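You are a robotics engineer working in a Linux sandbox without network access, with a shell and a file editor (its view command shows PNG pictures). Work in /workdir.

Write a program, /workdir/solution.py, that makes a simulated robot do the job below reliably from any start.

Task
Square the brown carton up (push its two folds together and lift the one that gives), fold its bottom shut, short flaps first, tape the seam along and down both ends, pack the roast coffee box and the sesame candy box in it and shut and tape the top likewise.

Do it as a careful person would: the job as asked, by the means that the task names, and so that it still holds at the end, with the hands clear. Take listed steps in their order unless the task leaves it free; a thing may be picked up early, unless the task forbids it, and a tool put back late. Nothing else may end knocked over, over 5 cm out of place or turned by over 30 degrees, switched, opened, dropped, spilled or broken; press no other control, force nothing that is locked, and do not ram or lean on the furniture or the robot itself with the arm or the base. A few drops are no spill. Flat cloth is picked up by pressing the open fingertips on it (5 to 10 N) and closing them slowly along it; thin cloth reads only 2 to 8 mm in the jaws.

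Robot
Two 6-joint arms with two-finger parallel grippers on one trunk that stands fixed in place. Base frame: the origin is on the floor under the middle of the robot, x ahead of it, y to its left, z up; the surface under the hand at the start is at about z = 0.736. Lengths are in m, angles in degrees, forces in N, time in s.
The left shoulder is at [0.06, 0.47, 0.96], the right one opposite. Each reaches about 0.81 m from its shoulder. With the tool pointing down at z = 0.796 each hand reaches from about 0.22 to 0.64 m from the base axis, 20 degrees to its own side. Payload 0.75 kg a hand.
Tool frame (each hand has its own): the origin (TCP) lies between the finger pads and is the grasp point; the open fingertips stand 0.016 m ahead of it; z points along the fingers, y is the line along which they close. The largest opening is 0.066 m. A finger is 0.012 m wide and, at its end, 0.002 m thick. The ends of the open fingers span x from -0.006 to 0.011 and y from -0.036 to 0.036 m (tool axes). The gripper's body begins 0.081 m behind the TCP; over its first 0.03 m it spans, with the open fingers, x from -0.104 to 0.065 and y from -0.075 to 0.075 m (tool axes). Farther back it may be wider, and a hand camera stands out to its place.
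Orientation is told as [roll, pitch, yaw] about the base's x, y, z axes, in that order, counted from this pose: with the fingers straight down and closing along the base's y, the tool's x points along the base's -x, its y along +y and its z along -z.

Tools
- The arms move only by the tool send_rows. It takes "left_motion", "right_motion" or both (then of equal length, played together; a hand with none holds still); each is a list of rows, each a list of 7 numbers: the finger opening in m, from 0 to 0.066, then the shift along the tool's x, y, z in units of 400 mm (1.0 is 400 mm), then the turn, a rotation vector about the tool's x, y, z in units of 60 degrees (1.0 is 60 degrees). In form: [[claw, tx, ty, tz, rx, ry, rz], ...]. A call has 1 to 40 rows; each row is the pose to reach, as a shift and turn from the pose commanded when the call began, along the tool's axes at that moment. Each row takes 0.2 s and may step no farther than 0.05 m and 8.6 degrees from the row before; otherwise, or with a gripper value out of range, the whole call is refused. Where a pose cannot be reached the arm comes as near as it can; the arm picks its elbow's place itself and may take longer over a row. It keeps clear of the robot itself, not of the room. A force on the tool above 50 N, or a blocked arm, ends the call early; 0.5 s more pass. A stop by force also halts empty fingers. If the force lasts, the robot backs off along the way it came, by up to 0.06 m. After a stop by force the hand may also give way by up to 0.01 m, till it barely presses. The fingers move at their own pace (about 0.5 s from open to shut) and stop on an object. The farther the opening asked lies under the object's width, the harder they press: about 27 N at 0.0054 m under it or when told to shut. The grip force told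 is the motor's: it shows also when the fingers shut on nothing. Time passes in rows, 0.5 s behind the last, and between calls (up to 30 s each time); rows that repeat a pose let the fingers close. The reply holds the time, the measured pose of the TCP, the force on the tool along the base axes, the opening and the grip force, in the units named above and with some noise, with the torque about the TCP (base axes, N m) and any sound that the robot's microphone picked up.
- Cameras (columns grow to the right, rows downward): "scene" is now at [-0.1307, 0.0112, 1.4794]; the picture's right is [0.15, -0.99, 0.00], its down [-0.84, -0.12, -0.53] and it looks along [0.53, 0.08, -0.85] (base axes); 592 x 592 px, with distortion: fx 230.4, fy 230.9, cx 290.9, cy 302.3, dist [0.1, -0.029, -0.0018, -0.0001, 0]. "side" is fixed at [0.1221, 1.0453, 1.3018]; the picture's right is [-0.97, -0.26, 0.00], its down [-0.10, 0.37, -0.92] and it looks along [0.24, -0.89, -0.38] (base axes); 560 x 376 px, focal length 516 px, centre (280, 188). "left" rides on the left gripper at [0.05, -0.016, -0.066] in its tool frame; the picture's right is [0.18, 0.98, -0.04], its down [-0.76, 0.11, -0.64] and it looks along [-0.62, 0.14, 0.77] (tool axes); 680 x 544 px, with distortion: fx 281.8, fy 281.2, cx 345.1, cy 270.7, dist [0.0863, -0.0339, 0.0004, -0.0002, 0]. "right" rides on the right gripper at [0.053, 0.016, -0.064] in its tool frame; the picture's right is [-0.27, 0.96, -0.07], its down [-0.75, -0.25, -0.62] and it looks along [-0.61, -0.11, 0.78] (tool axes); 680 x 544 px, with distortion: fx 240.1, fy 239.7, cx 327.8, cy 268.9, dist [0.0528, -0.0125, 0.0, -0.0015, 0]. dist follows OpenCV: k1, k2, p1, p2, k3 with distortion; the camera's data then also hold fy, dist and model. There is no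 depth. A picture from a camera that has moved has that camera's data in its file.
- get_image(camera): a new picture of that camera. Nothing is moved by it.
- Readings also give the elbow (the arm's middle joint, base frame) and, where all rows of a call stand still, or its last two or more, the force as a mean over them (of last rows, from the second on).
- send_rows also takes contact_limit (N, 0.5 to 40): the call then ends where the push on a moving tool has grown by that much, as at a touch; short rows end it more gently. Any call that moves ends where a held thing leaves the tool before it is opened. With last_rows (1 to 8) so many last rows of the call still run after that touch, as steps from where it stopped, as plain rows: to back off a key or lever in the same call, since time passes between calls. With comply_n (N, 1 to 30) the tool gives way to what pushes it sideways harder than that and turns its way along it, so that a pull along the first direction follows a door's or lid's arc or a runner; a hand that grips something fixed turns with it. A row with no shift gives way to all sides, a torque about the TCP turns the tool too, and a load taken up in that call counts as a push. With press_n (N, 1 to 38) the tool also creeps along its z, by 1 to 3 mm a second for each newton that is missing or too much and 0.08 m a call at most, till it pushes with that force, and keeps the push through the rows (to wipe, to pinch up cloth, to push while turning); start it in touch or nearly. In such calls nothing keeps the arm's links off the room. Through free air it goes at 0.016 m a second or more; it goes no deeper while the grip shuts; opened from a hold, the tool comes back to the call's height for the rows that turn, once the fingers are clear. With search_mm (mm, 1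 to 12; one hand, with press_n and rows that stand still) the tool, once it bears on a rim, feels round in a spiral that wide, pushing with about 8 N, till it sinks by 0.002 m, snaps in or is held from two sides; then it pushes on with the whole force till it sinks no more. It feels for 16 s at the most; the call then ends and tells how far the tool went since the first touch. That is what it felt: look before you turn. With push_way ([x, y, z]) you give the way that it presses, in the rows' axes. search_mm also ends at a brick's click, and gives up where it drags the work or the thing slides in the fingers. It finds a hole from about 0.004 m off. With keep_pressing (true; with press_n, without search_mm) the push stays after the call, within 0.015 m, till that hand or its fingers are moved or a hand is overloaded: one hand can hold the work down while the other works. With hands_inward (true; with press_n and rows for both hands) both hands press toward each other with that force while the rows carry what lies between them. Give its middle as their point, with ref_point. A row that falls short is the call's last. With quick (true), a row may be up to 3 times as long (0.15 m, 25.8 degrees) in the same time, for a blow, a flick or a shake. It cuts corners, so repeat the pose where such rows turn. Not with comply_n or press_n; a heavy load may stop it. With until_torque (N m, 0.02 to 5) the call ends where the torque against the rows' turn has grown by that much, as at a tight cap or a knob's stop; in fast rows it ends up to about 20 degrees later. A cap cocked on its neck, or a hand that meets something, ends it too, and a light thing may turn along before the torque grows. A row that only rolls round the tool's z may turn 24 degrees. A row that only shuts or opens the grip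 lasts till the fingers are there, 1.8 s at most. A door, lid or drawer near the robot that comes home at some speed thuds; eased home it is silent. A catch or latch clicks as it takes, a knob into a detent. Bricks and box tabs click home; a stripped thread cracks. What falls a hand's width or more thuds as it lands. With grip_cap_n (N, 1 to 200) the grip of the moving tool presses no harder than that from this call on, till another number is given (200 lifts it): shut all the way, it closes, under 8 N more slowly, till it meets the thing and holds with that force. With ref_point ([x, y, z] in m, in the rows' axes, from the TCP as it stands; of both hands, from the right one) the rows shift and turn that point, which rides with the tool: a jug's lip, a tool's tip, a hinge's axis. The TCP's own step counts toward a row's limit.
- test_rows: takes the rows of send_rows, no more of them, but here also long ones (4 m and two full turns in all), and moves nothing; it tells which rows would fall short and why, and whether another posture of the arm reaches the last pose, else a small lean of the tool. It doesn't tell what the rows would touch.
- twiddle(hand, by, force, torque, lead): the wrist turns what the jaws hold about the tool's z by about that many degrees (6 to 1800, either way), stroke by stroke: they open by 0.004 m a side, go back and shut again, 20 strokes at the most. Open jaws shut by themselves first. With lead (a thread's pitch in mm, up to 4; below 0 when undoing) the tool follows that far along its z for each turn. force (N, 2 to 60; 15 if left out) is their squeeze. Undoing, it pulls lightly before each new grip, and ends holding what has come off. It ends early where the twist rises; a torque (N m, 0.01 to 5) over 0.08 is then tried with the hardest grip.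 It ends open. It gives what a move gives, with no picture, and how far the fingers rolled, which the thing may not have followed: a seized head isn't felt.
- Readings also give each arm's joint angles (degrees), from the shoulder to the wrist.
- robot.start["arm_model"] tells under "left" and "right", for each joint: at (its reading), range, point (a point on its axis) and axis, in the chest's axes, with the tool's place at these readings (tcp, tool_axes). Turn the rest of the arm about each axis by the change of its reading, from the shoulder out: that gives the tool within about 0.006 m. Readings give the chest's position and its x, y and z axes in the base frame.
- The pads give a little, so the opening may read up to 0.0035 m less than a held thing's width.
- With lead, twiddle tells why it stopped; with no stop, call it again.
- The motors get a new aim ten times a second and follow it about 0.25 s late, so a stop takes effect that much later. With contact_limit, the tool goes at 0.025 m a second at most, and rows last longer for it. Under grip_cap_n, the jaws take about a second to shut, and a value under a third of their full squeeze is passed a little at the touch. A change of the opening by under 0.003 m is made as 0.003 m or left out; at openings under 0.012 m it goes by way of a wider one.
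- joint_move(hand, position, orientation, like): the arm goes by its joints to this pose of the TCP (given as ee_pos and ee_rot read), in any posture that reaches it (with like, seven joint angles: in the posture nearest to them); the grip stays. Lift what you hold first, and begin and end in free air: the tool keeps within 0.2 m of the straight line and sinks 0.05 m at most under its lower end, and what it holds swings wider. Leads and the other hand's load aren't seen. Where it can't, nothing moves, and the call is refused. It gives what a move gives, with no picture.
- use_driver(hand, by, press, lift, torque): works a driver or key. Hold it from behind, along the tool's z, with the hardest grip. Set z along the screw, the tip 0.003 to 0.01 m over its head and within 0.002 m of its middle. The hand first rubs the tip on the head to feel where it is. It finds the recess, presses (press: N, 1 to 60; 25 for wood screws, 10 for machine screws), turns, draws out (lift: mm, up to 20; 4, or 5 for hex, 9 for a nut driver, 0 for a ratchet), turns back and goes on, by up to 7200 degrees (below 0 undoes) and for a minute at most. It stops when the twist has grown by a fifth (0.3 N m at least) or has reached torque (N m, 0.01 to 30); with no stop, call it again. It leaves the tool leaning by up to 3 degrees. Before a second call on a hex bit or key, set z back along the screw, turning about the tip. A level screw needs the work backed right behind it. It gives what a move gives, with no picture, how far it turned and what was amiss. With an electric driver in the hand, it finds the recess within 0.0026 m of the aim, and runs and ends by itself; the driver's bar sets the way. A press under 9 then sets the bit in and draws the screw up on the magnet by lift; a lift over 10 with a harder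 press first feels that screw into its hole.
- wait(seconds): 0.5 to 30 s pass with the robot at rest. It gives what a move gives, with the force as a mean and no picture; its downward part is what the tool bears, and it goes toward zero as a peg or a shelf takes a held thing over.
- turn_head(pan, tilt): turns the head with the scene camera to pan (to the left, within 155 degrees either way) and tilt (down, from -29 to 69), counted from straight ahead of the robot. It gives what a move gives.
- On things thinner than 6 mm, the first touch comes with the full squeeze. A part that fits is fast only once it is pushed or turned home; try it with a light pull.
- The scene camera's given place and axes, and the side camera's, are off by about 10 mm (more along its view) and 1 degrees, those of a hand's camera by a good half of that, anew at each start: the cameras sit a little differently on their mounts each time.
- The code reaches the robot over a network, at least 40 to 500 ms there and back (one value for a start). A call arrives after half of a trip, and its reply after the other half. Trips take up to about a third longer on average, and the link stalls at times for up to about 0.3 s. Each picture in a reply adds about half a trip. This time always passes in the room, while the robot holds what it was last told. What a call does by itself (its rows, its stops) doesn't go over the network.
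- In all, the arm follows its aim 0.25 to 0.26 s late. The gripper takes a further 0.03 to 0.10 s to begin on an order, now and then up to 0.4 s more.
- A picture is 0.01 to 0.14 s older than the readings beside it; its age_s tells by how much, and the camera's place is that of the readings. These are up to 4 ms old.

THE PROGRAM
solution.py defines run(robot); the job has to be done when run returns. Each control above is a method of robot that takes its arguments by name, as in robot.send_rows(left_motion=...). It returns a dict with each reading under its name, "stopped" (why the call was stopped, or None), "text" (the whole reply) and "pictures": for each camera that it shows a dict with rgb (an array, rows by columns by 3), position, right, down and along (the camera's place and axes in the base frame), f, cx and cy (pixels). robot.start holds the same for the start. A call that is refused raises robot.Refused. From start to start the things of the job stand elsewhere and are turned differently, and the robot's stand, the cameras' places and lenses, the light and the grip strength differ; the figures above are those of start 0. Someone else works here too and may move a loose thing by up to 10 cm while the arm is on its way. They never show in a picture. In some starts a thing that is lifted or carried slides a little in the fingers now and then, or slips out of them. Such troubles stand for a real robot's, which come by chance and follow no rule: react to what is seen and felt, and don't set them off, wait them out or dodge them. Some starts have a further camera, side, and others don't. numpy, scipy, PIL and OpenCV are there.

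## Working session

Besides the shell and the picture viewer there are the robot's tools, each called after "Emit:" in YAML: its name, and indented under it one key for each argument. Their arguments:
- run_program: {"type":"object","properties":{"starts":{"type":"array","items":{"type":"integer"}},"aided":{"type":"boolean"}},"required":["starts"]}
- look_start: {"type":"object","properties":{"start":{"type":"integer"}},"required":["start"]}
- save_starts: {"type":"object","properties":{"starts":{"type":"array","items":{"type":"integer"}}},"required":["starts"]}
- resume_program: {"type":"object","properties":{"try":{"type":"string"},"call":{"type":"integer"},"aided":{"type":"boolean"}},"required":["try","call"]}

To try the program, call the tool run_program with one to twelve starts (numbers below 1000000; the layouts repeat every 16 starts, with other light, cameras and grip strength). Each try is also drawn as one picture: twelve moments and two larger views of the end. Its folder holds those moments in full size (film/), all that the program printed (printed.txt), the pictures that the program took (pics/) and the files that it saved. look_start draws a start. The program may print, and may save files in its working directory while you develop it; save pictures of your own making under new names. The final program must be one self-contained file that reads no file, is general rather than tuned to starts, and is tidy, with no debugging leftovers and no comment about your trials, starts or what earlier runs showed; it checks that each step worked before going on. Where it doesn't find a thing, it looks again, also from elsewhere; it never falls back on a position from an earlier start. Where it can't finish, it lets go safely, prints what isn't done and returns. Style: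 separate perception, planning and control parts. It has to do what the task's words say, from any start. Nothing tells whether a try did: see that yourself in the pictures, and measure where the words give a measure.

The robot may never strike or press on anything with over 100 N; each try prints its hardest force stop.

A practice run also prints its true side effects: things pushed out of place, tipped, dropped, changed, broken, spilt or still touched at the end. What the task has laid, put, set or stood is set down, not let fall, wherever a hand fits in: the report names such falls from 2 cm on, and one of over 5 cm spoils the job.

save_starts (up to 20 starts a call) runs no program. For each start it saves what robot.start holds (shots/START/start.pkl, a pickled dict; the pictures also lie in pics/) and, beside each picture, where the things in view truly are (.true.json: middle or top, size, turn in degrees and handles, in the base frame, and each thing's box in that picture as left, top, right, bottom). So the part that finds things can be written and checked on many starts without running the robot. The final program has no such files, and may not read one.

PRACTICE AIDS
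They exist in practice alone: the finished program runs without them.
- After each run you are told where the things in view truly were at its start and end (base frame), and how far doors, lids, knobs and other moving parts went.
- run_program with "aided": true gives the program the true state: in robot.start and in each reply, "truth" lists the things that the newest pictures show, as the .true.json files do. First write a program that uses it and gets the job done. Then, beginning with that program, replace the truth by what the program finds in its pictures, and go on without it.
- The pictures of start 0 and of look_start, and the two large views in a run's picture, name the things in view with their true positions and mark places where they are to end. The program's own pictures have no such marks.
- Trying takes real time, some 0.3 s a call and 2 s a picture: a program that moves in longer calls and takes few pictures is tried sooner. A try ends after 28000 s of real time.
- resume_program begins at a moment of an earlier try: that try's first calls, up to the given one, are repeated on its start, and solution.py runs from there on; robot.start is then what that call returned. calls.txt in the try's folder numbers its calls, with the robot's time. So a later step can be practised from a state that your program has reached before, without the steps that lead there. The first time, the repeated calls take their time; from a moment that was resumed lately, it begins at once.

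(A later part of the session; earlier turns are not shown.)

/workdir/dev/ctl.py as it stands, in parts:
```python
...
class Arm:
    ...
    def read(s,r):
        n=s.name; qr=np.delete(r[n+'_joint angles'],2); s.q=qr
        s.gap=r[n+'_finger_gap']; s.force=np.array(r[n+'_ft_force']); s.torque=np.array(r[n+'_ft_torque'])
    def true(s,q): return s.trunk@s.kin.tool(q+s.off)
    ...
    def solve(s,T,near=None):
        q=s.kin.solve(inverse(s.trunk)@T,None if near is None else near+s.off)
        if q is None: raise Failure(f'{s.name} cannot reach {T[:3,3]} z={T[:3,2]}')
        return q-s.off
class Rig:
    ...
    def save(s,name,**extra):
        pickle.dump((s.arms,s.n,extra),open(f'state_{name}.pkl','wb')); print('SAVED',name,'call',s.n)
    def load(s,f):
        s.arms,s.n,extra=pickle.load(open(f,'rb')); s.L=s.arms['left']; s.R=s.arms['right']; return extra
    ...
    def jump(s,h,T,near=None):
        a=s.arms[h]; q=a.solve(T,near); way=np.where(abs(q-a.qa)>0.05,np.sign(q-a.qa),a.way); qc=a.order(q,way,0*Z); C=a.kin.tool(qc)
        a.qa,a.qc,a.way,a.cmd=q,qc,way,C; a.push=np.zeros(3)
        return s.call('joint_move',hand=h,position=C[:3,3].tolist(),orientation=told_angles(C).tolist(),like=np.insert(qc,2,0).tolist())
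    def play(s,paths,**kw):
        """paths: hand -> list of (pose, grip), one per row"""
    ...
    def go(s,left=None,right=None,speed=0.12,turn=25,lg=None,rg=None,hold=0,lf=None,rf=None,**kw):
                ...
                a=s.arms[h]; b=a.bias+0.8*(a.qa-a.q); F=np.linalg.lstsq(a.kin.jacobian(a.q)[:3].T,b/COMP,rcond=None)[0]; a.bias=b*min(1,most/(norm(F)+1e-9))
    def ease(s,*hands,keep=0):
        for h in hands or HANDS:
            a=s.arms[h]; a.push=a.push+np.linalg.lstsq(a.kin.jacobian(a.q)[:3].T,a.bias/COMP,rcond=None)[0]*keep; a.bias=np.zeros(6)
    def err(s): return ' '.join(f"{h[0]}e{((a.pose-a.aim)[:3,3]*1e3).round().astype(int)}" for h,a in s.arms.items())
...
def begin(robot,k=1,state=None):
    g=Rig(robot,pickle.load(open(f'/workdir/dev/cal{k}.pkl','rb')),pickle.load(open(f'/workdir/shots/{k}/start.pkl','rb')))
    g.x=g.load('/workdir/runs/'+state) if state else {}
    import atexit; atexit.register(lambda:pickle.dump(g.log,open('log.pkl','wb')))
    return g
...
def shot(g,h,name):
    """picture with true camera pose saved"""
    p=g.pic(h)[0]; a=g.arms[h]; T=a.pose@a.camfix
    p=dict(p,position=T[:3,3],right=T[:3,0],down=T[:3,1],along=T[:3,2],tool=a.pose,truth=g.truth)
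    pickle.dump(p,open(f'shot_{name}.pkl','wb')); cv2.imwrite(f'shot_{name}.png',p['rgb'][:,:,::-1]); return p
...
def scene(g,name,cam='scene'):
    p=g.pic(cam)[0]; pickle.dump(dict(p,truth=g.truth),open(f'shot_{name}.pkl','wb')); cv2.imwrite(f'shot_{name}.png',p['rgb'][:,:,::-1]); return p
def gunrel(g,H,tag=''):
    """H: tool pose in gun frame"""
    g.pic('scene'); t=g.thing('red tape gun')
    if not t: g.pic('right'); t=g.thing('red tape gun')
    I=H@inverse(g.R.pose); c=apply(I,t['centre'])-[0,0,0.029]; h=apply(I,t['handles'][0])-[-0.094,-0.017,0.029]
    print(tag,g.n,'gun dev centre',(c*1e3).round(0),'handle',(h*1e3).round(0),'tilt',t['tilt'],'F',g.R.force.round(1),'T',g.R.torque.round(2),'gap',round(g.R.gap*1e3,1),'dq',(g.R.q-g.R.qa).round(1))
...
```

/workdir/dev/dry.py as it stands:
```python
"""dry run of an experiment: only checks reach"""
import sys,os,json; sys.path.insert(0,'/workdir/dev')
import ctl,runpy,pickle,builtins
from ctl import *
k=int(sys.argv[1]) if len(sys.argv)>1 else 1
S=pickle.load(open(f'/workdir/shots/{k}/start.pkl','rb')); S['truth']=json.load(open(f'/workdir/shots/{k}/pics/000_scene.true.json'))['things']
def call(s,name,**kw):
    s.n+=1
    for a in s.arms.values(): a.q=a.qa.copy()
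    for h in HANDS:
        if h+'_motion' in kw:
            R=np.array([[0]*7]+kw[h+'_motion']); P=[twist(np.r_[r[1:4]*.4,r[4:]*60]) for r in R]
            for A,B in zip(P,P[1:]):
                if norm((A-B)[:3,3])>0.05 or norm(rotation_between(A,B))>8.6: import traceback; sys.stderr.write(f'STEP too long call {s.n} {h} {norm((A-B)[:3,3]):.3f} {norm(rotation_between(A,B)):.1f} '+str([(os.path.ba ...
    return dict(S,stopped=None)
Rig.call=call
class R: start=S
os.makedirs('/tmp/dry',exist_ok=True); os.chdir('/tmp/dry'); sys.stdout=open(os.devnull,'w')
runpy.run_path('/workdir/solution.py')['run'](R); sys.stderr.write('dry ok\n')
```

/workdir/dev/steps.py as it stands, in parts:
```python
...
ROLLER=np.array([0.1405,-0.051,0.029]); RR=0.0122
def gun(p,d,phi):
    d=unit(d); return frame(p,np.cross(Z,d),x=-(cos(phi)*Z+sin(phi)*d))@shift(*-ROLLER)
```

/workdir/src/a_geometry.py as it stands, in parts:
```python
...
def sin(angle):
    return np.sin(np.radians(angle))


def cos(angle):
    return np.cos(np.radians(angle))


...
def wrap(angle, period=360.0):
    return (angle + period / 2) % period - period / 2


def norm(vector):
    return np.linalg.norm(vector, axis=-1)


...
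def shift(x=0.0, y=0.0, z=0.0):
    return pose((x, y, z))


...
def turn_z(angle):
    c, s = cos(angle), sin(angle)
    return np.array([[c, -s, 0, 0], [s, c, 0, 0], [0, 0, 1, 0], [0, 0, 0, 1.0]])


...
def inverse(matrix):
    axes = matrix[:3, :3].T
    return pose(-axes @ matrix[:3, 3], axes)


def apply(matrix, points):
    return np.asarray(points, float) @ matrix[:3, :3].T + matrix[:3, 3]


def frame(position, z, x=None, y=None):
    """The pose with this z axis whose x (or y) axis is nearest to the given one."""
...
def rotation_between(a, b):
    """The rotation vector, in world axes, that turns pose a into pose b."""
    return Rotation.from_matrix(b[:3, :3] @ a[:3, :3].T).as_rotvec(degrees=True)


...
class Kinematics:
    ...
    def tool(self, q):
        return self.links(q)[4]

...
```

```bash
cd /workdir && cat dev/coll.py dev/roller.py dev/mont.py dev/cam.py; ls runs/035_start1 runs/036_start1; cat runs/035_start1/solution.py 2>/dev/null | head -40; cat runs/036_start1/solution.py 2>/dev/null | head -40
```

```text
"""design-time clearance model"""
from ctl import *
from scipy.spatial import cKDTree
def boxpts(lo,hi,d=0.004):
    ax=[np.linspace(a,b,max(2,int((b-a)/d)+2)) for a,b in zip(lo,hi)]; G=np.stack(np.meshgrid(*ax,indexing='ij'),-1)
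    m=np.ones(G.shape[:3],bool); m[1:-1,1:-1,1:-1]=False; return G[m]
def finger():
    P=[]
    for z in np.linspace(0.016,-0.072,30):
        x0=np.interp(-z,[-.016,.048,.055,.072],[-.003,-.028,-.019,-.019]); x1=np.interp(-z,[-.016,.048,.055,.072],[.008,.028,.019,.019])
        y1=np.interp(-z,[-.016,.03,.05,.072],[.002,.022,.027,.027]); y0=(0.016-z)*0.084
        P+=[(x,y,z) for x in np.linspace(x0,x1,9) for y in(y0,y1)]
    return np.array(P)
FI=finger(); RAIL=np.r_[boxpts((-.025,-.075,-.098),(.025,.075,-.072)),boxpts((-.038,-.02,-.135),(.02,.02,-.072))]; D4=boxpts((-.11,-.023,-.135),(-.057,.023,-.091))
WR=np.array([(0.035*cos(a),0.035*sin(a),z) for a in range(0,360,12) for z in np.arange(-.235,-.135,.005)])
def hand(T,gap,side):
    s=-1 if side=='left' else 1; F=FI+[0,gap/2,0]; F=np.r_[F,F*[1,-1,1]]; t=F[:,2]>0.006
    return {k:apply(T,v) for k,v in dict(tip=F[t],fing=F[~t],rail=RAIL,d405=D4,cam=boxpts((.04,s*.016-.016,-.095),(.073,s*.016+.016,-.06)),wrist=WR).items()}
def panels(S,th=90,up=(0,0,0,0),down=(0,0,0,0)):
    """S: centre of the walls, x along the front wall; angles: left,right,front,back"""
    e=0.075*np.array([cos(th),sin(th),0]); out={}
    for i,(n,p,a,w,h) in enumerate((('L',-0.11*X,th-90,.075,.0465),('R',0.11*X,th+90,.075,.0465),('F',-e,90,.11,.0505),('B',e,-90,.11,.0505))):
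        W=S@shift(*p)@turn_z(a)@shift(-0.002); out[n]=(W,np.array([.002,w,h]))
        out[n+'up']=(W@shift(0,0,h)@turn_y(up[i])@shift(0,0,.0383),np.array([.002,w-.002,.0383]))
        out[n+'dn']=(W@shift(0,0,-h)@turn_y(-down[i])@shift(0,0,-.0383),np.array([.002,w-.002,.0383]))
    return out
def sdf(P,B,h):
    q=np.abs(apply(inverse(B),P))-h; return norm(np.maximum(q,0))+np.minimum(q.max(1),0)
def report(H,PN,lim=0.015,zt=0.7427):
    o=[]; PN=dict(PN,table=(shift(0,0,zt-1),np.ones(3)),plate=(shift(-.82,0,.8165),np.array([1,1,.0165])))
    for k,P in H.items():
        for n,(B,h) in PN.items():
            d=sdf(P,B,h).min()
            if d<lim: o.append(f'{k}-{n} {d*1e3:.0f}')
    return ', '.join(o)
def between(A,B,lim=0.02):
    o=[]
    for k,P in A.items():
        t=cKDTree(P)
        for n,Q in B.items():
            d=t.query(Q,distance_upper_bound=lim)[0].min()
            if d<lim: o.append(f'{k}/{n} {d*1e3:.0f}')
    return ', '.join(o)
_S=pickle.load(open('/workdir/shots/1/start.pkl','rb')); KIN={h:Kinematics(_S['arm_model'][h],_S['chest position']) for h in HANDS}
def reach(h,T):
    k=KIN[h]; q=k.solve(T); return f"{norm(T[:3,3]-T[:3,2]*k.hand-k.shoulder):.3f} {None if q is None else q.round().astype(int)}"
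def check(tag,PN,L=None,R=None,lg=0,rg=0):
    o=[tag]; H={}
    for h,T,gp in(('left',L,lg),('right',R,rg)):
        if T is not None: H[h]=hand(T,gp,h); o.append(f'  {h[0]} {reach(h,T)} {report(H[h],PN)}')
    if len(H)==2 and between(*H.values()): o.append('  LR '+between(*H.values()))
    print('\n'.join(o))
import sys; sys.path.insert(0,'/workdir/dev')
from steps import *
arms,n,x=pickle.load(open(sys.argv[1],'rb')); I=inverse(x['S']); H=x['H']
for n,h,qc,qa,q,way,F,T in pickle.load(open('log.pkl','rb')):
    if h=='right':
        a=arms[h]; G=I@a.true(q)@inverse(H); print(n,(apply(I@a.true(qa)@inverse(H),ROLLER)*1e3).round(),(apply(G,ROLLER)*1e3).round(),'phi',atan2(G[0,0],-G[2,0]).round(),'side',atan2(G[1,0],-G[2,0]).round(),'F',(I[:3,:3]@F).round(),'T',(I[:3,:3]@T).round(2),'dq',(q-qc).round(1))
#!/usr/bin/env python3
"""mont.py out cols width files... (suffix :r = rotate 180, :x0,y0,x1,y1 = crop)"""
import sys,cv2,numpy as np,os
out,cols,w=sys.argv[1],int(sys.argv[2]),int(sys.argv[3]); T=[]
crop=os.environ.get('CROP')
for f in sys.argv[4:]:
    parts=f.split(':'); im=cv2.imread(parts[0])
    if crop and len(parts)==1: parts.append(crop)
    for o in parts[1:]:
        if o=='r': im=im[::-1,::-1]
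        elif o: x0,y0,x1,y1=map(int,o.split(',')); im=im[y0:y1,x0:x1]
    s=w/im.shape[1]; im=cv2.resize(im,(w,int(im.shape[0]*s)),interpolation=cv2.INTER_CUBIC if s>1 else cv2.INTER_AREA)
    cv2.putText(im,os.path.basename(parts[0])[:-4],(3,14),0,0.5,(0,0,255),1); T.append(im)
h=max(t.shape[0] for t in T); T=[np.pad(t,((0,h-t.shape[0]),(0,0),(0,0))) for t in T]
while len(T)%cols: T.append(T[0]*0)
cv2.imwrite(out,np.vstack([np.hstack(T[i:i+cols]) for i in range(0,len(T),cols)]))
import json,cv2,numpy as np
def load(f):
    f=f.replace('.png','').replace('.json','')
    p=json.load(open(f+'.json')); p={k:(np.array(v) if isinstance(v,list) else v) for k,v in p.items()}
    p['rgb']=cv2.imread(f+'.png')[:,:,::-1].copy(); return p
def axes(p):
    R=np.c_[p['right'],p['down'],p['along']]; u,_,v=np.linalg.svd(R); return u@v
def proj(p,P):
    c=(np.asarray(P,float)-p['position'])@axes(p); z=np.maximum(c[...,2],1e-4)
    x,y=c[...,0]/z,c[...,1]/z
    k1,k2,p1,p2,k3=p.get('dist',np.zeros(5)); r=np.minimum(x*x+y*y,3.2); g=1+r*(k1+r*(k2+r*k3))
    xd=x*g+2*p1*x*y+p2*(r+2*x*x); yd=y*g+p1*(r+2*y*y)+2*p2*x*y
    return np.stack([p['f']*xd+p['cx'],p.get('fy',p['f'])*yd+p['cy']],-1)
def ray(p,uv):
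    K=np.array([[p['f'],0,p['cx']],[0,p.get('fy',p['f']),p['cy']],[0,0,1]])
    n=cv2.undistortPoints(np.asarray(uv,float).reshape(-1,1,2),K,np.asarray(p.get('dist',np.zeros(5)),float))[:,0]
    d=np.c_[n,np.ones(len(n))]@axes(p).T; return d/np.linalg.norm(d,axis=1)[:,None]
def onplane(p,uv,z):
    d=ray(p,uv); return p['position']+d*((z-p['position'][2])/d[:,2])[:,None]
def rectify(p,o,ex,ey,w,h,res):
    a,b=np.meshgrid((np.arange(w)-w/2)*res,-(np.arange(h)-h/2)*res)
    uv=proj(p,np.array(o)+a[...,None]*ex+b[...,None]*ey).astype(np.float32)
    return cv2.remap(p['rgb'],uv[...,0],uv[...,1],cv2.INTER_CUBIC)
runs/035_start1:
calls.txt
film
film.png
log.pkl
pics
printed.txt
shot_both.pkl
shot_both.png
shot_eased.pkl
shot_eased.png
shot_held.pkl
shot_held.png
shot_leftout.pkl
shot_leftout.png
shot_long60.pkl
shot_long60.png
shot_long90.pkl
shot_long90.png
shot_second45.pkl
shot_second45.png
shot_second90.pkl
shot_second90.png
solution.py
state_gun.pkl
state_held.pkl
state_one.pkl

runs/036_start1:
calls.txt
film
film.png
log.pkl
pics
printed.txt
shot_along.pkl
shot_along.png
shot_edge.pkl
shot_edge.png
shot_lalong.pkl
shot_lalong.png
shot_ledge.pkl
shot_ledge.png
shot_lover.pkl
shot_lover.png
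shot_lup.pkl
shot_lup.png
shot_lwall.pkl
shot_lwall.png
shot_over.pkl
shot_over.png
shot_up.pkl
shot_up.png
shot_wall.pkl
shot_wall.png
solution.py
state_along.pkl
state_over.pkl
import sys; sys.path.insert(0,'/workdir/dev')
from steps import *
def run(robot):
    g=begin(robot,1,'034_start1/state_wedged.pkl')
    S=shift(0.372,0.001,zt+0.1775)@turn_z(-22)
    fold3(g,S); g.save('held',S=S)
    x=pickle.load(open('/workdir/runs/015_start1/state_gripped.pkl','rb'))[2]; N=x['N']
    t=36; H=frame((-0.054,-0.0175,0.022),(sin(t),0,-cos(t)),x=-X); T=N@H
    g.go(rg=0.066); g.jump('right',T@shift(0,0,-0.1))
    g.go(right=T,speed=0.07); g.go(rg=0,hold=4); gunrel(g,H,'shut')
    g.go(right=shift(0,0,0.06)@T,speed=0.04); gunrel(g,H,'up'); g.save('gun',S=S,N=N,H=H)
import sys; sys.path.insert(0,'/workdir/dev')
from steps import *
def run(robot):
    g=begin(robot,1,'035_start1/state_gun.pkl'); N=g.x['N']; H=g.x['H']
    S=shift(0.3775,0.0065,zt+0.1795)@turn_z(-24); u=S[:3,0]
    P=lambda x,z,phi:S@gun((x,0,z),-X,phi)@H
    def see(t): st(g,t); shot(g,'left','l'+t)
    g.go(lf=-15*Z)
    g.go(right=[shift(0,0,0.1)@g.R.aim,shift(-0.05,-0.25,0)@P(0.14,0.03,0),P(0.145,0.04,0)],speed=0.1); gunrel(g,H,'over'); see('over'); g.save('over',S=S,N=N,H=H)
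    g.firm(right=[P(0.14,-0.055,0),P(0.132,-0.055,0)],speed=0.06); g.go(right=P(0.114+RR,-0.055,0),speed=0.03); g.go(rf=-5*u,lf=-15*Z+4*u); see('wall')
    g.go(right=P(0.114+RR,-0.003,0),speed=0.03); see('up')
    for a in(30,60,90): g.go(right=P(0.114+RR*cos(a),RR*sin(a),a/9),speed=0.03,rf=-5*u*cos(a)-8*Z*sin(a),lf=-15*Z+4*u*cos(a))
    see('edge')
    g.go(right=P(0.03,RR,10),speed=0.03); see('along'); gunrel(g,H,'along'); g.save('along',S=S,N=N,H=H)
```

View /workdir/start0/pics/000_scene.png

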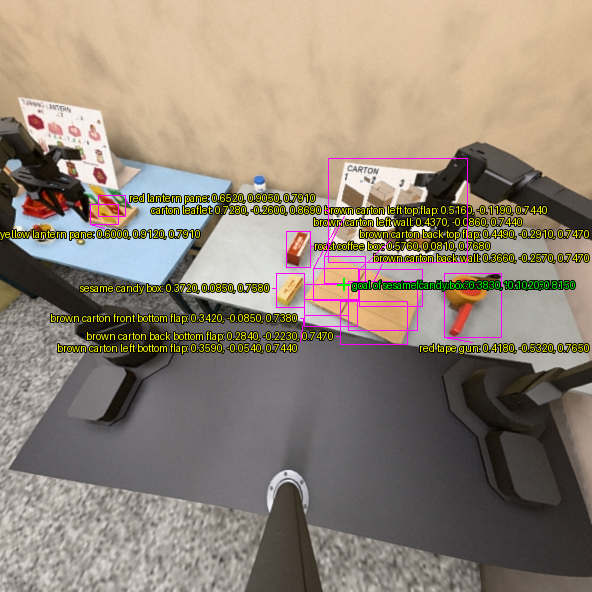

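```bash
cd /workdir && ls -lt view | head -50; cat runs/037_start1/solution.py; cat runs/037_start1/printed.txt | head -40
```

```text
total 5556
-rw-r--r-- 1 agent agent  600363 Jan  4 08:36 a.png
-rw-r--r-- 1 agent agent 3362913 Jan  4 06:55 scenes.png
-rw-r--r-- 1 agent agent 1716648 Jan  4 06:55 r0.png
import sys; sys.path.insert(0,'/workdir/dev')
from steps import *
def run(robot):
    g=begin(robot,1,'036_start1/state_along.pkl'); N=g.x['N']; H=g.x['H']; S=g.x['S']; u=S[:3,0]
    P=lambda x,z,phi:S@gun((x,0,z),-X,phi)@H
    def see(t): scene(g,t); shot(g,'left','l'+t)
    g.go(right=P(0.12,-0.01,5),rf=0*Z,speed=0.04); see('a'); gunrel(g,H,'a')
    for i,(x,z) in enumerate(((0.12,0.015),(0.12,0.04),(0.09,0.04),(0.06,0.03),(0.06,0.0),(0.03,0.0))):
        g.go(right=P(x,z,5),speed=0.03); see(f'b{i}')
    gunrel(g,H,'b')
a 169 gun dev centre [ 3. -5.  8.] handle [ 3.  3. -2.] tilt 86 F [-6.7 -3.7  2. ] T [ 0.23  0.54 -0.11] gap 21.6 dq [ 0.4 -1.5 -0.5  0.9 -0.5  0.8]
  ! 182 {'heard': 'snap, rip'}
  ! 185 {'heard': 'rip'}
b 188 gun dev centre [ 4. -4.  4.] handle [4. 2. 2.] tilt 89 F [5.3 5.9 1.8] T [-0.01  0.16  0.07] gap 21.6 dq [-0.3 -1.  -0.6  0.2 -0.   0.2]
```

```bash
cd /workdir && python3 - <<'E'
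import json,glob,cv2,numpy as np
best=[]
for f in glob.glob('shots/*/pics/*.true.json'):
    d=json.load(open(f))
    for t in d['things']:
        if t['name']=='carton leaflet' and 'box' in t:
            b=t['box']; best.append(((b[2]-b[0])*(b[3]-b[1]),f,b))
        elif t['name']=='carton leaflet' and not best: print(t.keys())
best.sort(reverse=True); print(best[:8])
E
```

```text
[(119068, 'shots/13/pics/000_right.true.json', [272, 262, 684, 551]), (96632, 'shots/4/pics/000_right.true.json', [196, 307, 572, 564]), (91598, 'shots/10/pics/000_right.true.json', [258, 245, 596, 516]), (87391, 'shots/8/pics/000_left.true.json', [-88, 269, 223, 550]), (79587, 'shots/15/pics/000_right.true.json', [280, 344, 613, 583]), (78155, 'shots/14/pics/000_right.true.json', [322, 311, 641, 556]), (76128, 'shots/8/pics/000_right.true.json', [271, 278, 583, 522]), (72779, 'shots/14/pics/000_left.true.json', [-15, 297, 266, 556])]
```

```bash
cd /workdir && python3 dev/mont.py view/a.png 2 600 shots/10/pics/000_right.png:250,240,600,520:r shots/8/pics/000_right.png:265,270,590,530:r
```

```text
(no output)
```

View /workdir/view/a.png

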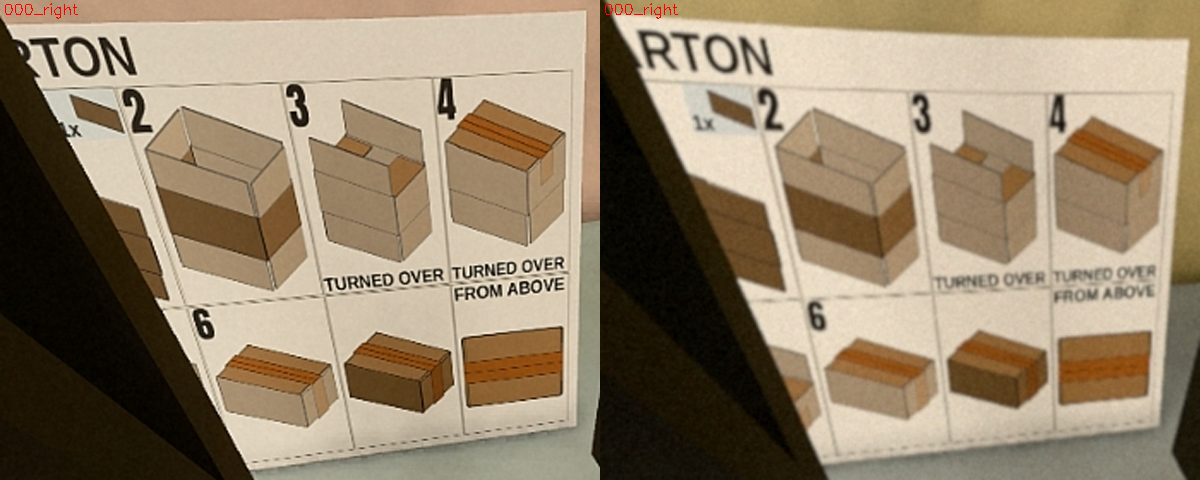

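```bash
cd /workdir && cat > /tmp/t1.py <<'E'
import sys,json; sys.path.insert(0,'/workdir/dev')
from coll import *
from steps import gun,RR,zt,ROLLER
k=KIN['right']
def both(T):
    o=[]
    for near in (1,-1):
        sv=k.limits.copy(); k.limits=sv*0+[-999,999]; q=k.solve(T); k.limits=sv
        if q is None: return None
        if np.sign(q[4])!=near: q=np.r_[q[:3],wrap(q[3]+180),-q[4],wrap(q[5]+180)]
        o.append(q[3:].round().astype(int))
    return o
HB=frame((-0.044,-0.0175,0.022),(sin(42),0,-cos(42)),x=X); HA=frame((-0.054,-0.0175,0.022),(sin(36),0,-cos(36)),x=-X)
for i in range(16):
    t=[t for t in json.load(open(f'shots/{i}/pics/000_scene.true.json'))['things'] if t['name']=='red tape gun'][0]
    N=shift(*t['centre'][:2],t['centre'][2]-0.029)@turn_z(t['yaw'])
    print(i,np.round(t['centre'],2),t['yaw'],'A',both(N@HA),'B',both(N@HB),both(shift(0,0,0.08)@N@HB))
for top in(0.1795,0.105):
  for yaw in(-24,0,15):
    S=shift(0.3775,0.0065,zt+top)@turn_z(yaw); print(top,yaw)
    for x,z,phi in((.126,-.05,0),(.126,0,0),(0,.012,10),(-.08,.012,45),(-.126,0,65),(-.126,-.05,72),(-.126,-.05,35)):
        print('   ',x,z,phi,'A',both(S@gun((x,0,z),-X,phi)@HA),'B',both(S@gun((x,0,z),-X,phi)@HB))
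E
python3 /tmp/t1.py | sed 's/array//g; s/[(),]//g'
```

```text
0 [ 0.42 -0.53  0.76] -29.0 A [[-144   30  173] [ 36 -30  -7]] B [[-147   40   -2] [ 33 -40 178]] [[-120   24  -33] [ 60 -24 147]]
1 [ 0.49 -0.41  0.77] 14.0 A [[ 156   19 -168] [-24 -19  12]] B [[161  28   7] [ -19  -28 -173]] [[136  13  33] [ -44  -13 -147]]
2 [ 0.51 -0.48  0.76] 14.0 A [[ 129   20 -153] [-51 -20  27]] B [[139  28  17] [ -41  -28 -163]] [[110  19  49] [ -70  -19 -131]]Traceback (most recent call last):
  File "/tmp/t1.py", line 15, in <module>
    t=[t for t in json.load(open(f'shots/{i}/pics/000_scene.true.json'))['things'] if t['name']=='red tape gun'][0]
      ~~~~~~~~~~~~~~~~~~~~~~~~~~~~~~~~~~~~~~~~~~~~~~~~~~~~~~~~~~~~~~~~~~~~~~~~~~~~~~~~~~~~~~~~~~~~~~~~~~~~~~~~~~^^^
IndexError: list index out of range
```

```bash
cd /workdir && cat >> dev/ctl.py <<'E'
def truth(k):
    import json,glob
    return {t['name']:t for f in sorted(glob.glob(f'/workdir/shots/{k}/pics/*.true.json')) for t in json.load(open(f))['things']}
E
sed -i "s/^    t=\[t for t in json.*/    t=truth(i).get('red tape gun')\n    if not t: print(i,'none'); continue/" /tmp/t1.py; python3 /tmp/t1.py | sed 's/array//g; s/[(),]//g'
```

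```text
0 [ 0.42 -0.53  0.76] -29.0 A [[-144   30  173] [ 36 -30  -7]] B [[-147   40   -2] [ 33 -40 178]] [[-120   24  -33] [ 60 -24 147]]
1 [ 0.49 -0.41  0.77] 14.0 A [[ 156   19 -168] [-24 -19  12]] B [[161  28   7] [ -19  -28 -173]] [[136  13  33] [ -44  -13 -147]]
2 [ 0.51 -0.48  0.76] 14.0 A [[ 129   20 -153] [-51 -20  27]] B [[139  28  17] [ -41  -28 -163]] [[110  19  49] [ -70  -19 -131]]
3 none
4 [ 0.46 -0.45  0.77] -39.0 A [[-86  32 144] [ 94 -32 -36]] B [[-95  37 -26] [ 85 -37 154]] [[-74  39 -52] [106 -39 128]]
5 [ 0.41 -0.43  0.78] -5.0 A [[-161   29  176] [ 19 -29  -4]] B [[-163   40   -1] [ 17 -40 179]] [[-141   17  -25] [ 39 -17 155]]
6 [ 0.52 -0.53  0.76] -2.0 A [[ 154   17 -165] [-26 -17  15]] B [[160  26   9] [ -20  -26 -171]] [[137  13  33] [ -43  -13 -147]]
7 [ 0.48 -0.6   0.77] -38.0 A [[-125   21  152] [ 55 -21 -28]] B [[-135   29  -17] [ 45 -29 163]] [[-103   21  -52] [ 77 -21 128]]
8 [ 0.36 -0.55  0.76] 5.0 A [[135  36 179] [-45 -36  -1]] B [[136  46  -5] [-44 -46 175]] [[107  31  31] [ -73  -31 -149]]
9 none
10 none
11 [ 0.51 -0.51  0.76] -25.0 A [[-130   21  154] [ 50 -21 -26]] B [[-139   29  -16] [ 41 -29 164]] [[-110   20  -47] [ 70 -20 133]]
12 none
13 [ 0.44 -0.44  0.78] 41.0 A [[  87   31 -141] [-93 -31  39]] B [[96 36 28] [ -84  -36 -152]] [[74 38 56] [-106  -38 -124]]
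14 [ 0.43 -0.59  0.76] -2.0 A [[ 135   26 -165] [-45 -26  15]] B [[141  35   9] [ -39  -35 -171]] [[113  23  40] [ -67  -23 -140]]
15 [ 0.51 -0.43  0.77] 60.0 A [[  57   43 -123] [-123  -43   57]] B [[65 46 49] [-115  -46 -131]] [[56 52 63] [-124  -52 -117]]
0.1795 -24
    0.126 -0.05 0 A [[ 38  44 130] [-142  -44  -50]] B [[ 30  50 -43] [-150  -50  137]]
    0.126 0 0 A [[ 33  51 138] [-147  -51  -42]] B [[ 27  58 -37] [-153  -58  143]]
    0 0.012 10 A [[  4  36 162] [-176  -36  -18]] B [[  1  44 -15] [-179  -44  165]]
    -0.08 0.012 45 A [[ -66   51 -150] [114 -51  30]] B [[-61  57  26] [ 119  -57 -154]]
    -0.126 0 65 A [[ -81   67 -147] [ 99 -67  33]] B [[-77  72  29] [ 103  -72 -151]]
    -0.126 -0.05 72 A [[ -88   70 -140] [ 92 -70  40]] B [[-84  74  36] [  96  -74 -144]]
    -0.126 -0.05 35 A [[ -64   45 -139] [116 -45  41]] B [[-57  51  35] [ 123  -51 -145]]
0.1795 0
    0.126 -0.05 0 A None B None
    0.126 0 0 A None B None
    0 0.012 10 A [[ 38  50 119] [-142  -50  -61]] B [[ 30  55 -54] [-150  -55  126]]
    -0.08 0.012 45 A [[ -63   20 -161] [117 -20  19]] B [[-58  28  14] [ 122  -28 -166]]
    -0.126 0 65 A [[-104   47 -125] [ 76 -47  55]] B [[-96  50  49] [  84  -50 -131]]
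    -0.126 -0.05 72 A [[-115   58 -112] [ 65 -58  68]] B [[-107   60   63] [  73  -60 -117]]
    -0.126 -0.05 35 A [[ -63   15 -151] [117 -15  29]] B [[-53  22  19] [ 127  -22 -161]]
0.1795 15
    0.126 -0.05 0 A None B None
    0.126 0 0 A None B None
    0 0.012 10 A [[ 47  66 105] [-133  -66  -75]] B [[ 39  68 -69] [-141  -68  111]]
    -0.08 0.012 45 A [[40 10 86] [-140  -10  -94]] B [[ -1  12 -52] [179 -12 128]]
    -0.126 0 65 A [[-130   31 -108] [ 50 -31  72]] B [[-117   35   61] [  63  -35 -119]]
    -0.126 -0.05 72 A [[-142   54  -94] [ 38 -54  86]] B [[-132   54   80] [  48  -54 -100]]
    -0.126 -0.05 35 A [[60 12 74] [-120  -12 -106]] B [[ 20  12 -66] [-160  -12  114]]
0.105 -24
    0.126 -0.05 0 A [[ 49  34 116] [-131  -34  -64]] B [[ 38  39 -53] [-142  -39  127]]
    0.126 0 0 A [[ 42  40 126] [-138  -40  -54]] B [[ 32  46 -46] [-148  -46  134]]
    0 0.012 10 A [[  7  23 160] [-173  -23  -20]] B [[  2  31 -15] [-178  -31  165]]
    -0.08 0.012 45 A [[ -76   47 -134] [104 -47  46]] B [[-69  52  40] [ 111  -52 -140]]
    -0.126 0 65 A [[ -86   65 -135] [ 94 -65  45]] B [[-81  70  40] [  99  -70 -140]]
    -0.126 -0.05 72 A [[ -91   70 -131] [ 89 -70  49]] B [[-86  73  44] [  94  -73 -136]]
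    -0.126 -0.05 35 A [[ -76   41 -122] [104 -41  58]] B [[-67  45  49] [ 113  -45 -131]]
0.105 0
    0.126 -0.05 0 A [[ 48  65 114] [-132  -65  -66]] B [[ 40  72 -58] [-140  -72  122]]
    0.126 0 0 A None B None
    0 0.012 10 A [[ 47  40 106] [-133  -40  -74]] B [[ 36  43 -64] [-144  -43  116]]
    -0.08 0.012 45 A [[-105   19 -117] [ 75 -19  63]] B [[-87  23  46] [  93  -23 -134]]
    -0.126 0 65 A [[-115   51 -107] [ 65 -51  73]] B [[-107   53   66] [  73  -53 -114]]
    -0.126 -0.05 72 A [[-121   64  -99] [ 59 -64  81]] B [[-114   64   76] [  66  -64 -104]]
    -0.126 -0.05 35 A [[-118   15  -94] [ 62 -15  86]] B [[-91  18  60] [  89  -18 -120]]
0.105 15
    0.126 -0.05 0 A None B None
    0.126 0 0 A None B None
    0 0.012 10 A [[53 56 93] [-127  -56  -87]] B [[ 44  57 -80] [-136  -57  100]]
    -0.08 0.012 45 A [[140  10 -14] [-40 -10 166]] B [[-175    3  122] [  5  -3 -58]]
    -0.126 0 65 A [[-146   46  -88] [ 34 -46  92]] B [[-135   46   84] [ 45 -46 -96]]
    -0.126 -0.05 72 A [[-148   69  -82] [ 32 -69  98]] B [[-139   67   94] [ 41 -67 -86]]
    -0.126 -0.05 35 A [[135  14  -2] [-45 -14 178]] B [[140   6 174] [-40  -6  -6]]
```

```bash
cd /workdir && python3 - <<'E'
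s=open('dev/ctl.py').read()
s=s.replace("    def ease(s,","""    def sweep(s,h,Q,rate=6,speed=0.2):
        a=s.arms[h]; q0=a.qa; P=[]
        for q in Q:
            F=[a.true(q0+(q-q0)*i/10) for i in range(11)]; n=10*max(max(norm(rotation_between(A,B))/rate,norm((A-B)[:3,3])/(speed*.2)) for A,B in zip(F,F[1:])); n=int(max(n,abs(q-q0).max()/8))+1
            P+=[(a.true(q0+(q-q0)*(i+1)/n),a.grip,0*Z) for i in range(n)]; q0=q
        return s.play({h:P})
    def ease(s,""")
open('dev/ctl.py','w').write(s)
E
cp solution.py /tmp/pass.py
cat > solution.py <<'E'
import sys; sys.path.insert(0,'/workdir/dev')
from steps import *
def run(robot):
    g=begin(robot,1,'035_start1/state_held.pkl'); R=g.R
    S=shift(0.3775,0.0065,zt+0.1795)@turn_z(-24); N=shift(0.488,-0.407,zt)@turn_z(14)
    t=42; H=frame((-0.044,-0.0175,0.022),(sin(t),0,-cos(t)),x=X); T=N@H
    g.go(rg=0.05,lf=-18*Z); g.jump('right',T@shift(0,0,-0.1),near=np.array([0,20,130,160,28,7.]))
    g.go(right=T,speed=0.07); shot(g,'right','atgun'); print(R.force,g.err()); g.go(rg=0,hold=4); gunrel(g,H,'shut')
    R.weight=4.1; R.com=apply(inverse(H),(0.005,0,0.027)); R.point=apply(inverse(H),ROLLER)
    g.go(right=shift(0,0,0.03)@T,speed=0.04); gunrel(g,H,'up')
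    P=lambda x,z,phi:S@gun((x,0.0,z),-X,phi)@H
    q0=R.qa.copy(); q2=R.solve(P(0.15,0.05,0)); q1=np.r_[q0[0],-20,110,q0[3:]]; qm=np.r_[q0[0],-20,100,q2[3:]]
    g.sweep('right',[q1]); gunrel(g,H,'q1'); g.sweep('right',[qm]); gunrel(g,H,'qm'); g.sweep('right',[q2]); gunrel(g,H,'over'); print(R.q,g.err()); scene(g,'over'); shot(g,'left','lover')
    g.save('over',S=S,N=N,H=H)
E
python3 dev/dry.py; cat > /tmp/t2.py <<'E'
import sys,json; sys.path.insert(0,'/workdir/dev')
from coll import *
from steps import gun,RR,zt,ROLLER
k=KIN['right']; print(truth(1)['carton leaflet'])
S=shift(0.3775,0.0065,zt+0.1795)@turn_z(-24); N=shift(0.488,-0.407,zt)@turn_z(14)
t=42; H=frame((-0.044,-0.0175,0.022),(sin(t),0,-cos(t)),x=X); T=N@H
q0=k.solve(shift(0,0,.03)@T,np.array([0,20,130,160,28,7.])); q2=k.solve(S@gun((.15,0,.05),-X,0)@H); q1=np.r_[q0[0],-20,110,q0[3:]]; qm=np.r_[q0[0],-20,100,q2[3:]]
print(q0,q2)
for a,b in((q0,q1),(q1,qm),(qm,q2)):
    for f in(0,.25,.5,.75):
        G=k.tool(a+(b-a)*f)@inverse(H); print(apply(G,ROLLER),apply(G,(-.153,-.017,.03)))
E
python3 /tmp/t2.py
```

```text
Traceback (most recent call last):
  File "/workdir/dev/dry.py", line 19, in <module>
    runpy.run_path('/workdir/solution.py')['run'](R); sys.stderr.write('dry ok\n')
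    ~~~~~~~~~~~~~~~~~~~~~~~~~~~~~~~~~~~~~~~~~~~~~^^^
  File "/workdir/solution.py", line 12, in run
    q0=R.qa.copy(); q2=R.solve(P(0.15,0.05,0)); q1=np.r_[q0[0],-20,110,q0[3:]]; qm=np.r_[q0[0],-20,100,q2[3:]]
                       ~~~~~~~^^^^^^^^^^^^^^^^
  File "/workdir/dev/ctl.py", line 29, in solve
    if q is None: raise Failure(f'{s.name} cannot reach {T[:3,3]} z={T[:3,2]}')
                  ^^^^^^^^^^^^^^^^^^^^^^^^^^^^^^^^^^^^^^^^^^^^^^^^^^^^^^^^^^^^^
a_geometry.Failure: right cannot reach [ 0.548 -0.062  1.157] z=[ 0.302  0.679 -0.669]
Traceback (most recent call last):
  File "/tmp/t2.py", line 4, in <module>
    k=KIN['right']; print(truth(1)['carton leaflet'])
                          ~~~~~~~~^^^^^^^^^^^^^^^^^^
KeyError: 'carton leaflet'
```

```bash
cd /workdir && sed -i 's/q2=R.solve(P(0.15,0.05,0))/q2=R.solve(shift(-0.04,-0.09,0)@P(0.15,0.02,0))/' solution.py && sed -i "s/; print(truth(1)\['carton leaflet'\])//; s/k.solve(S@gun((.15,0,.05)/k.solve(shift(-0.04,-0.09,0)@S@gun((.15,0,.02)/" /tmp/t2.py && python3 dev/dry.py; python3 /tmp/t2.py; python3 - <<'E'
import sys; sys.path.insert(0,'/workdir/dev')
from ctl import *
for k in range(16):
    t=truth(k).get('carton leaflet'); print(k,t and (t['centre'],t['size'],t['yaw'],t.get('tilt')))
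E
```

```text
[  0.67   19.1   140.326 156.116  22.398  12.277] [ 25.23   13.796  71.771  34.329  59.376 -49.165]
[ 0.637 -0.422  0.802] [ 0.344 -0.461  0.803]
[ 0.696 -0.422  0.969] [ 0.416 -0.46   0.883]
[ 0.705 -0.422  1.154] [ 0.463 -0.459  0.988]
[ 0.658 -0.422  1.34 ] [ 0.477 -0.459  1.109]
[ 0.557 -0.423  1.51 ] [ 0.453 -0.459  1.235]
[ 0.498 -0.245  1.473] [ 0.455 -0.468  1.284]
[ 0.452 -0.148  1.317] [ 0.448 -0.443  1.326]
[ 0.43  -0.187  1.129] [ 0.433 -0.401  1.333]
[ 0.423 -0.348  1.006] [ 0.416 -0.374  1.3  ]
[ 0.446 -0.305  1.   ] [ 0.449 -0.332  1.294]
[ 0.464 -0.256  0.987] [ 0.477 -0.28   1.281]
[ 0.474 -0.202  0.968] [ 0.496 -0.222  1.262]
0 ([0.728, -0.26, 0.869], [0.42, 0.193, 0.265], -95.0, 0)
1 None
2 None
3 None
4 ([0.778, -0.331, 0.875], [0.42, 0.193, 0.265], -100.0, 0)
5 None
6 None
7 None
8 ([0.701, -0.285, 0.864], [0.42, 0.193, 0.265], -92.0, 0)
9 None
10 ([0.656, -0.028, 0.877], [0.42, 0.193, 0.265], -97.0, 0)
11 None
12 None
13 ([0.727, -0.175, 0.882], [0.42, 0.193, 0.265], -90.0, 0)
14 ([0.775, -0.166, 0.869], [0.42, 0.193, 0.265], -89.0, 0)
15 ([0.768, -0.03, 0.878], [0.42, 0.193, 0.265], -80.0, 0)dry ok
```

```bash
cd /workdir && sed -i 's/q1=np.r_\[q0\[0\],-20,110/q1=np.r_[q0[0],-10,130/' solution.py && python3 dev/dry.py
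```

```text
dry ok
```

Emit:
resume_program:
  try: "runs/035_start1"
  call: 134
  aided: true

```text
start 1: the program ran to its end; ended at 231 s after 16 calls; force stops 0; side effects: gift carton back bottom is still touched; gift carton front bottom is still touched; parcel gun is still touched; picture: runs/038_start1/film.png
truly, at the start (base frame, m): brown carton middle [0.355, -0.009, 0.745], turned -109.0 degrees; roast coffee box middle [0.574, 0.076, 0.774], turned 138.0 degrees; brown carton inside top [0.313, 0.005, 0.821], turned -109.0 degrees; sesame candy box middle [0.395, 0.201, 0.764], turned 95.0 degrees; brown carton back wall middle [0.307, -0.152, 0.754], turned to 178.0 degrees (shut 90.0, open 0.0); brown carton back top flap middle [0.392, -0.18, 0.754], turned to 0.0 degrees (shut 90.0, open 0.0); brown carton back bottom flap middle [0.223, -0.123, 0.754], turned to 0.0 degrees (shut 90.0, open 0.0); brown carton front top flap middle [0.439, -0.038, 0.745], turned to 0.0 degrees (shut 90.0, open 0.0); brown carton left wall middle [0.366, 0.024, 0.751], turned to 2.0 degrees (shut 90.0, open 0.0); brown carton front bottom flap middle [0.271, 0.019, 0.745], turned to 0.0 degrees (shut 90.0, open 0.0); brown carton left top flap middle [0.447, -0.003, 0.751], turned to 0.0 degrees (shut 90.0, open 0.0); brown carton left bottom flap middle [0.286, 0.051, 0.751], turned to 0.0 degrees (shut 90.0, open 0.0); red tape gun middle [0.488, -0.407, 0.772], turned 14.0 degrees
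truly, at the end (base frame, m): brown carton middle [0.343, -0.062, 0.869], turned -24.0 degrees; roast coffee box middle [0.499, 0.419, 0.774], turned 138.0 degrees; brown carton inside top [0.375, 0.008, 0.914], turned -24.0 degrees; sesame candy box middle [0.356, 0.47, 0.764], turned 95.0 degrees; brown carton left bottom flap middle [0.31, 0.036, 0.916], turned to 90.0 degrees (shut 90.0, open 0.0); brown carton front bottom flap middle [0.359, -0.027, 0.92], turned to 89.6 degrees (shut 90.0, open 0.0); red tape gun middle [0.52, -0.158, 1.077], turned 68.0 degrees; brown carton left wall middle [0.276, 0.054, 0.869], turned to 87.8 degrees (shut 90.0, open 0.0); brown carton back bottom flap middle [0.396, 0.041, 0.92], turned to 90.3 degrees (shut 90.0, open 0.0); brown carton back wall middle [0.412, 0.076, 0.869], turned to 92.2 degrees (shut 90.0, open 0.0); brown carton right bottom flap middle [0.445, -0.022, 0.916], turned to 90.0 degrees (shut 90.0, open 0.0); brown carton left top flap middle [0.275, 0.054, 0.784], turned to -1.1 degrees (shut 90.0, open 0.0); brown carton front top flap middle [0.343, -0.062, 0.781], turned to 0.1 degrees (shut 90.0, open 0.0); brown carton right wall middle [0.48, -0.039, 0.869], turned to 87.8 degrees (shut 90.0, open 0.0); brown carton back top flap middle [0.412, 0.075, 0.781], turned to 1.2 degrees (shut 90.0, open 0.0); carton leaflet middle [0.757, -0.111, 0.876], turned -88.0 degrees
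truly, parts that move: brown carton back wall turns from 90 (shut) to 0 (open) degrees: 178 at the start, 91.9 to 178 on the way, 92.2 at the end; brown carton back top flap turns from 90 (shut) to 0 (open) degrees: 0 at the start, -1.4 to 2.3 on the way, 1.2 at the end; brown carton back bottom flap turns from 90 (shut) to 0 (open) degrees: 0 at the start, -3.5 to 90.3 on the way, 90.3 at the end; brown carton front top flap turns from 90 (shut) to 0 (open) degrees: 0 at the start, -1.6 to 2.7 on the way, 0.1 at the end; brown carton left wall turns from 90 (shut) to 0 (open) degrees: 2 at the start, 2 to 88.1 on the way, 87.8 at the end; brown carton front bottom flap turns from 90 (shut) to 0 (open) degrees: 0 at the start, 0 to 90.4 on the way, 89.6 at the end; brown carton left top flap turns from 90 (shut) to 0 (open) degrees: 0 at the start, -1.1 to 0 on the way, -1.1 at the end; brown carton left bottom flap turns from 90 (shut) to 0 (open) degrees: 0 at the start, 0 to 97.4 on the way, 90 at the end
[-2.5 -0.7  3. ] le[-9 -6  3] re[-1  0 -1]
shut 140 gun dev centre [-0.  1.  1.] handle [0. 1. 1.] tilt 0 F [-3.2 -0.3  4.2] T [-0.14  0.19 -0.06] gap 21.9 dq [-0.   0.3  0.   0.1  0.6 -0.3]
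up 142 gun dev centre [ 1.  0. -4.] handle [3. 1. 8.] tilt 8 F [  3.8   0.  -10.2] T [-0.14  0.15 -0.01] gap 21.9 dq [ 0.   0.3  0.1 -0.4  0.4  0.1]
q1 144 gun dev centre [ 2.  1. -3.] handle [3. 1. 9.] tilt 32 F [ 0.2 -0.6 -7.8] T [-0.11  0.16  0.05] gap 21.9 dq [ 0.   0.1 -0.2 -0.2 -0.2  0.4]
qm 146 gun dev centre [ 2. -2. -4.] handle [ 3. -1.  8.] tilt 102 F [ 0.4  0.4 -8. ] T [ 0.18  0.04 -0.09] gap 21.9 dq [ 0.2  0.3 -0.4 -0.   0.3 -0.2]
over 148 gun dev centre [ 2. -1. -5.] handle [ 3. -1.  7.] tilt 97 F [-7.7 -3.  -7.7] T [ 0.02 -0.03 -0.04] gap 21.9 dq [ 0.4  0.   0.4 -0.2 -0.1 -0.5]
[ 26.   13.7  72.6  33.8  58.4 -47.8] le[-9 -6  3] re[-2  2 -3]
SAVED over call 150
```

```bash
cd /workdir/runs/038_start1 && ls film && python3 ../../dev/mont.py ../../view/a.png 3 520 shot_atgun.png shot_over.png:230,130,530,380 shot_lover.png
```

```text
00_179s.png
01_188s.png
02_199s.png
03_209s.png
04_218s.png
05_219s.png
06_219s.png
07_221s.png
08_229s.png
09_231s.png
10_231s.png
11_231s.png
```

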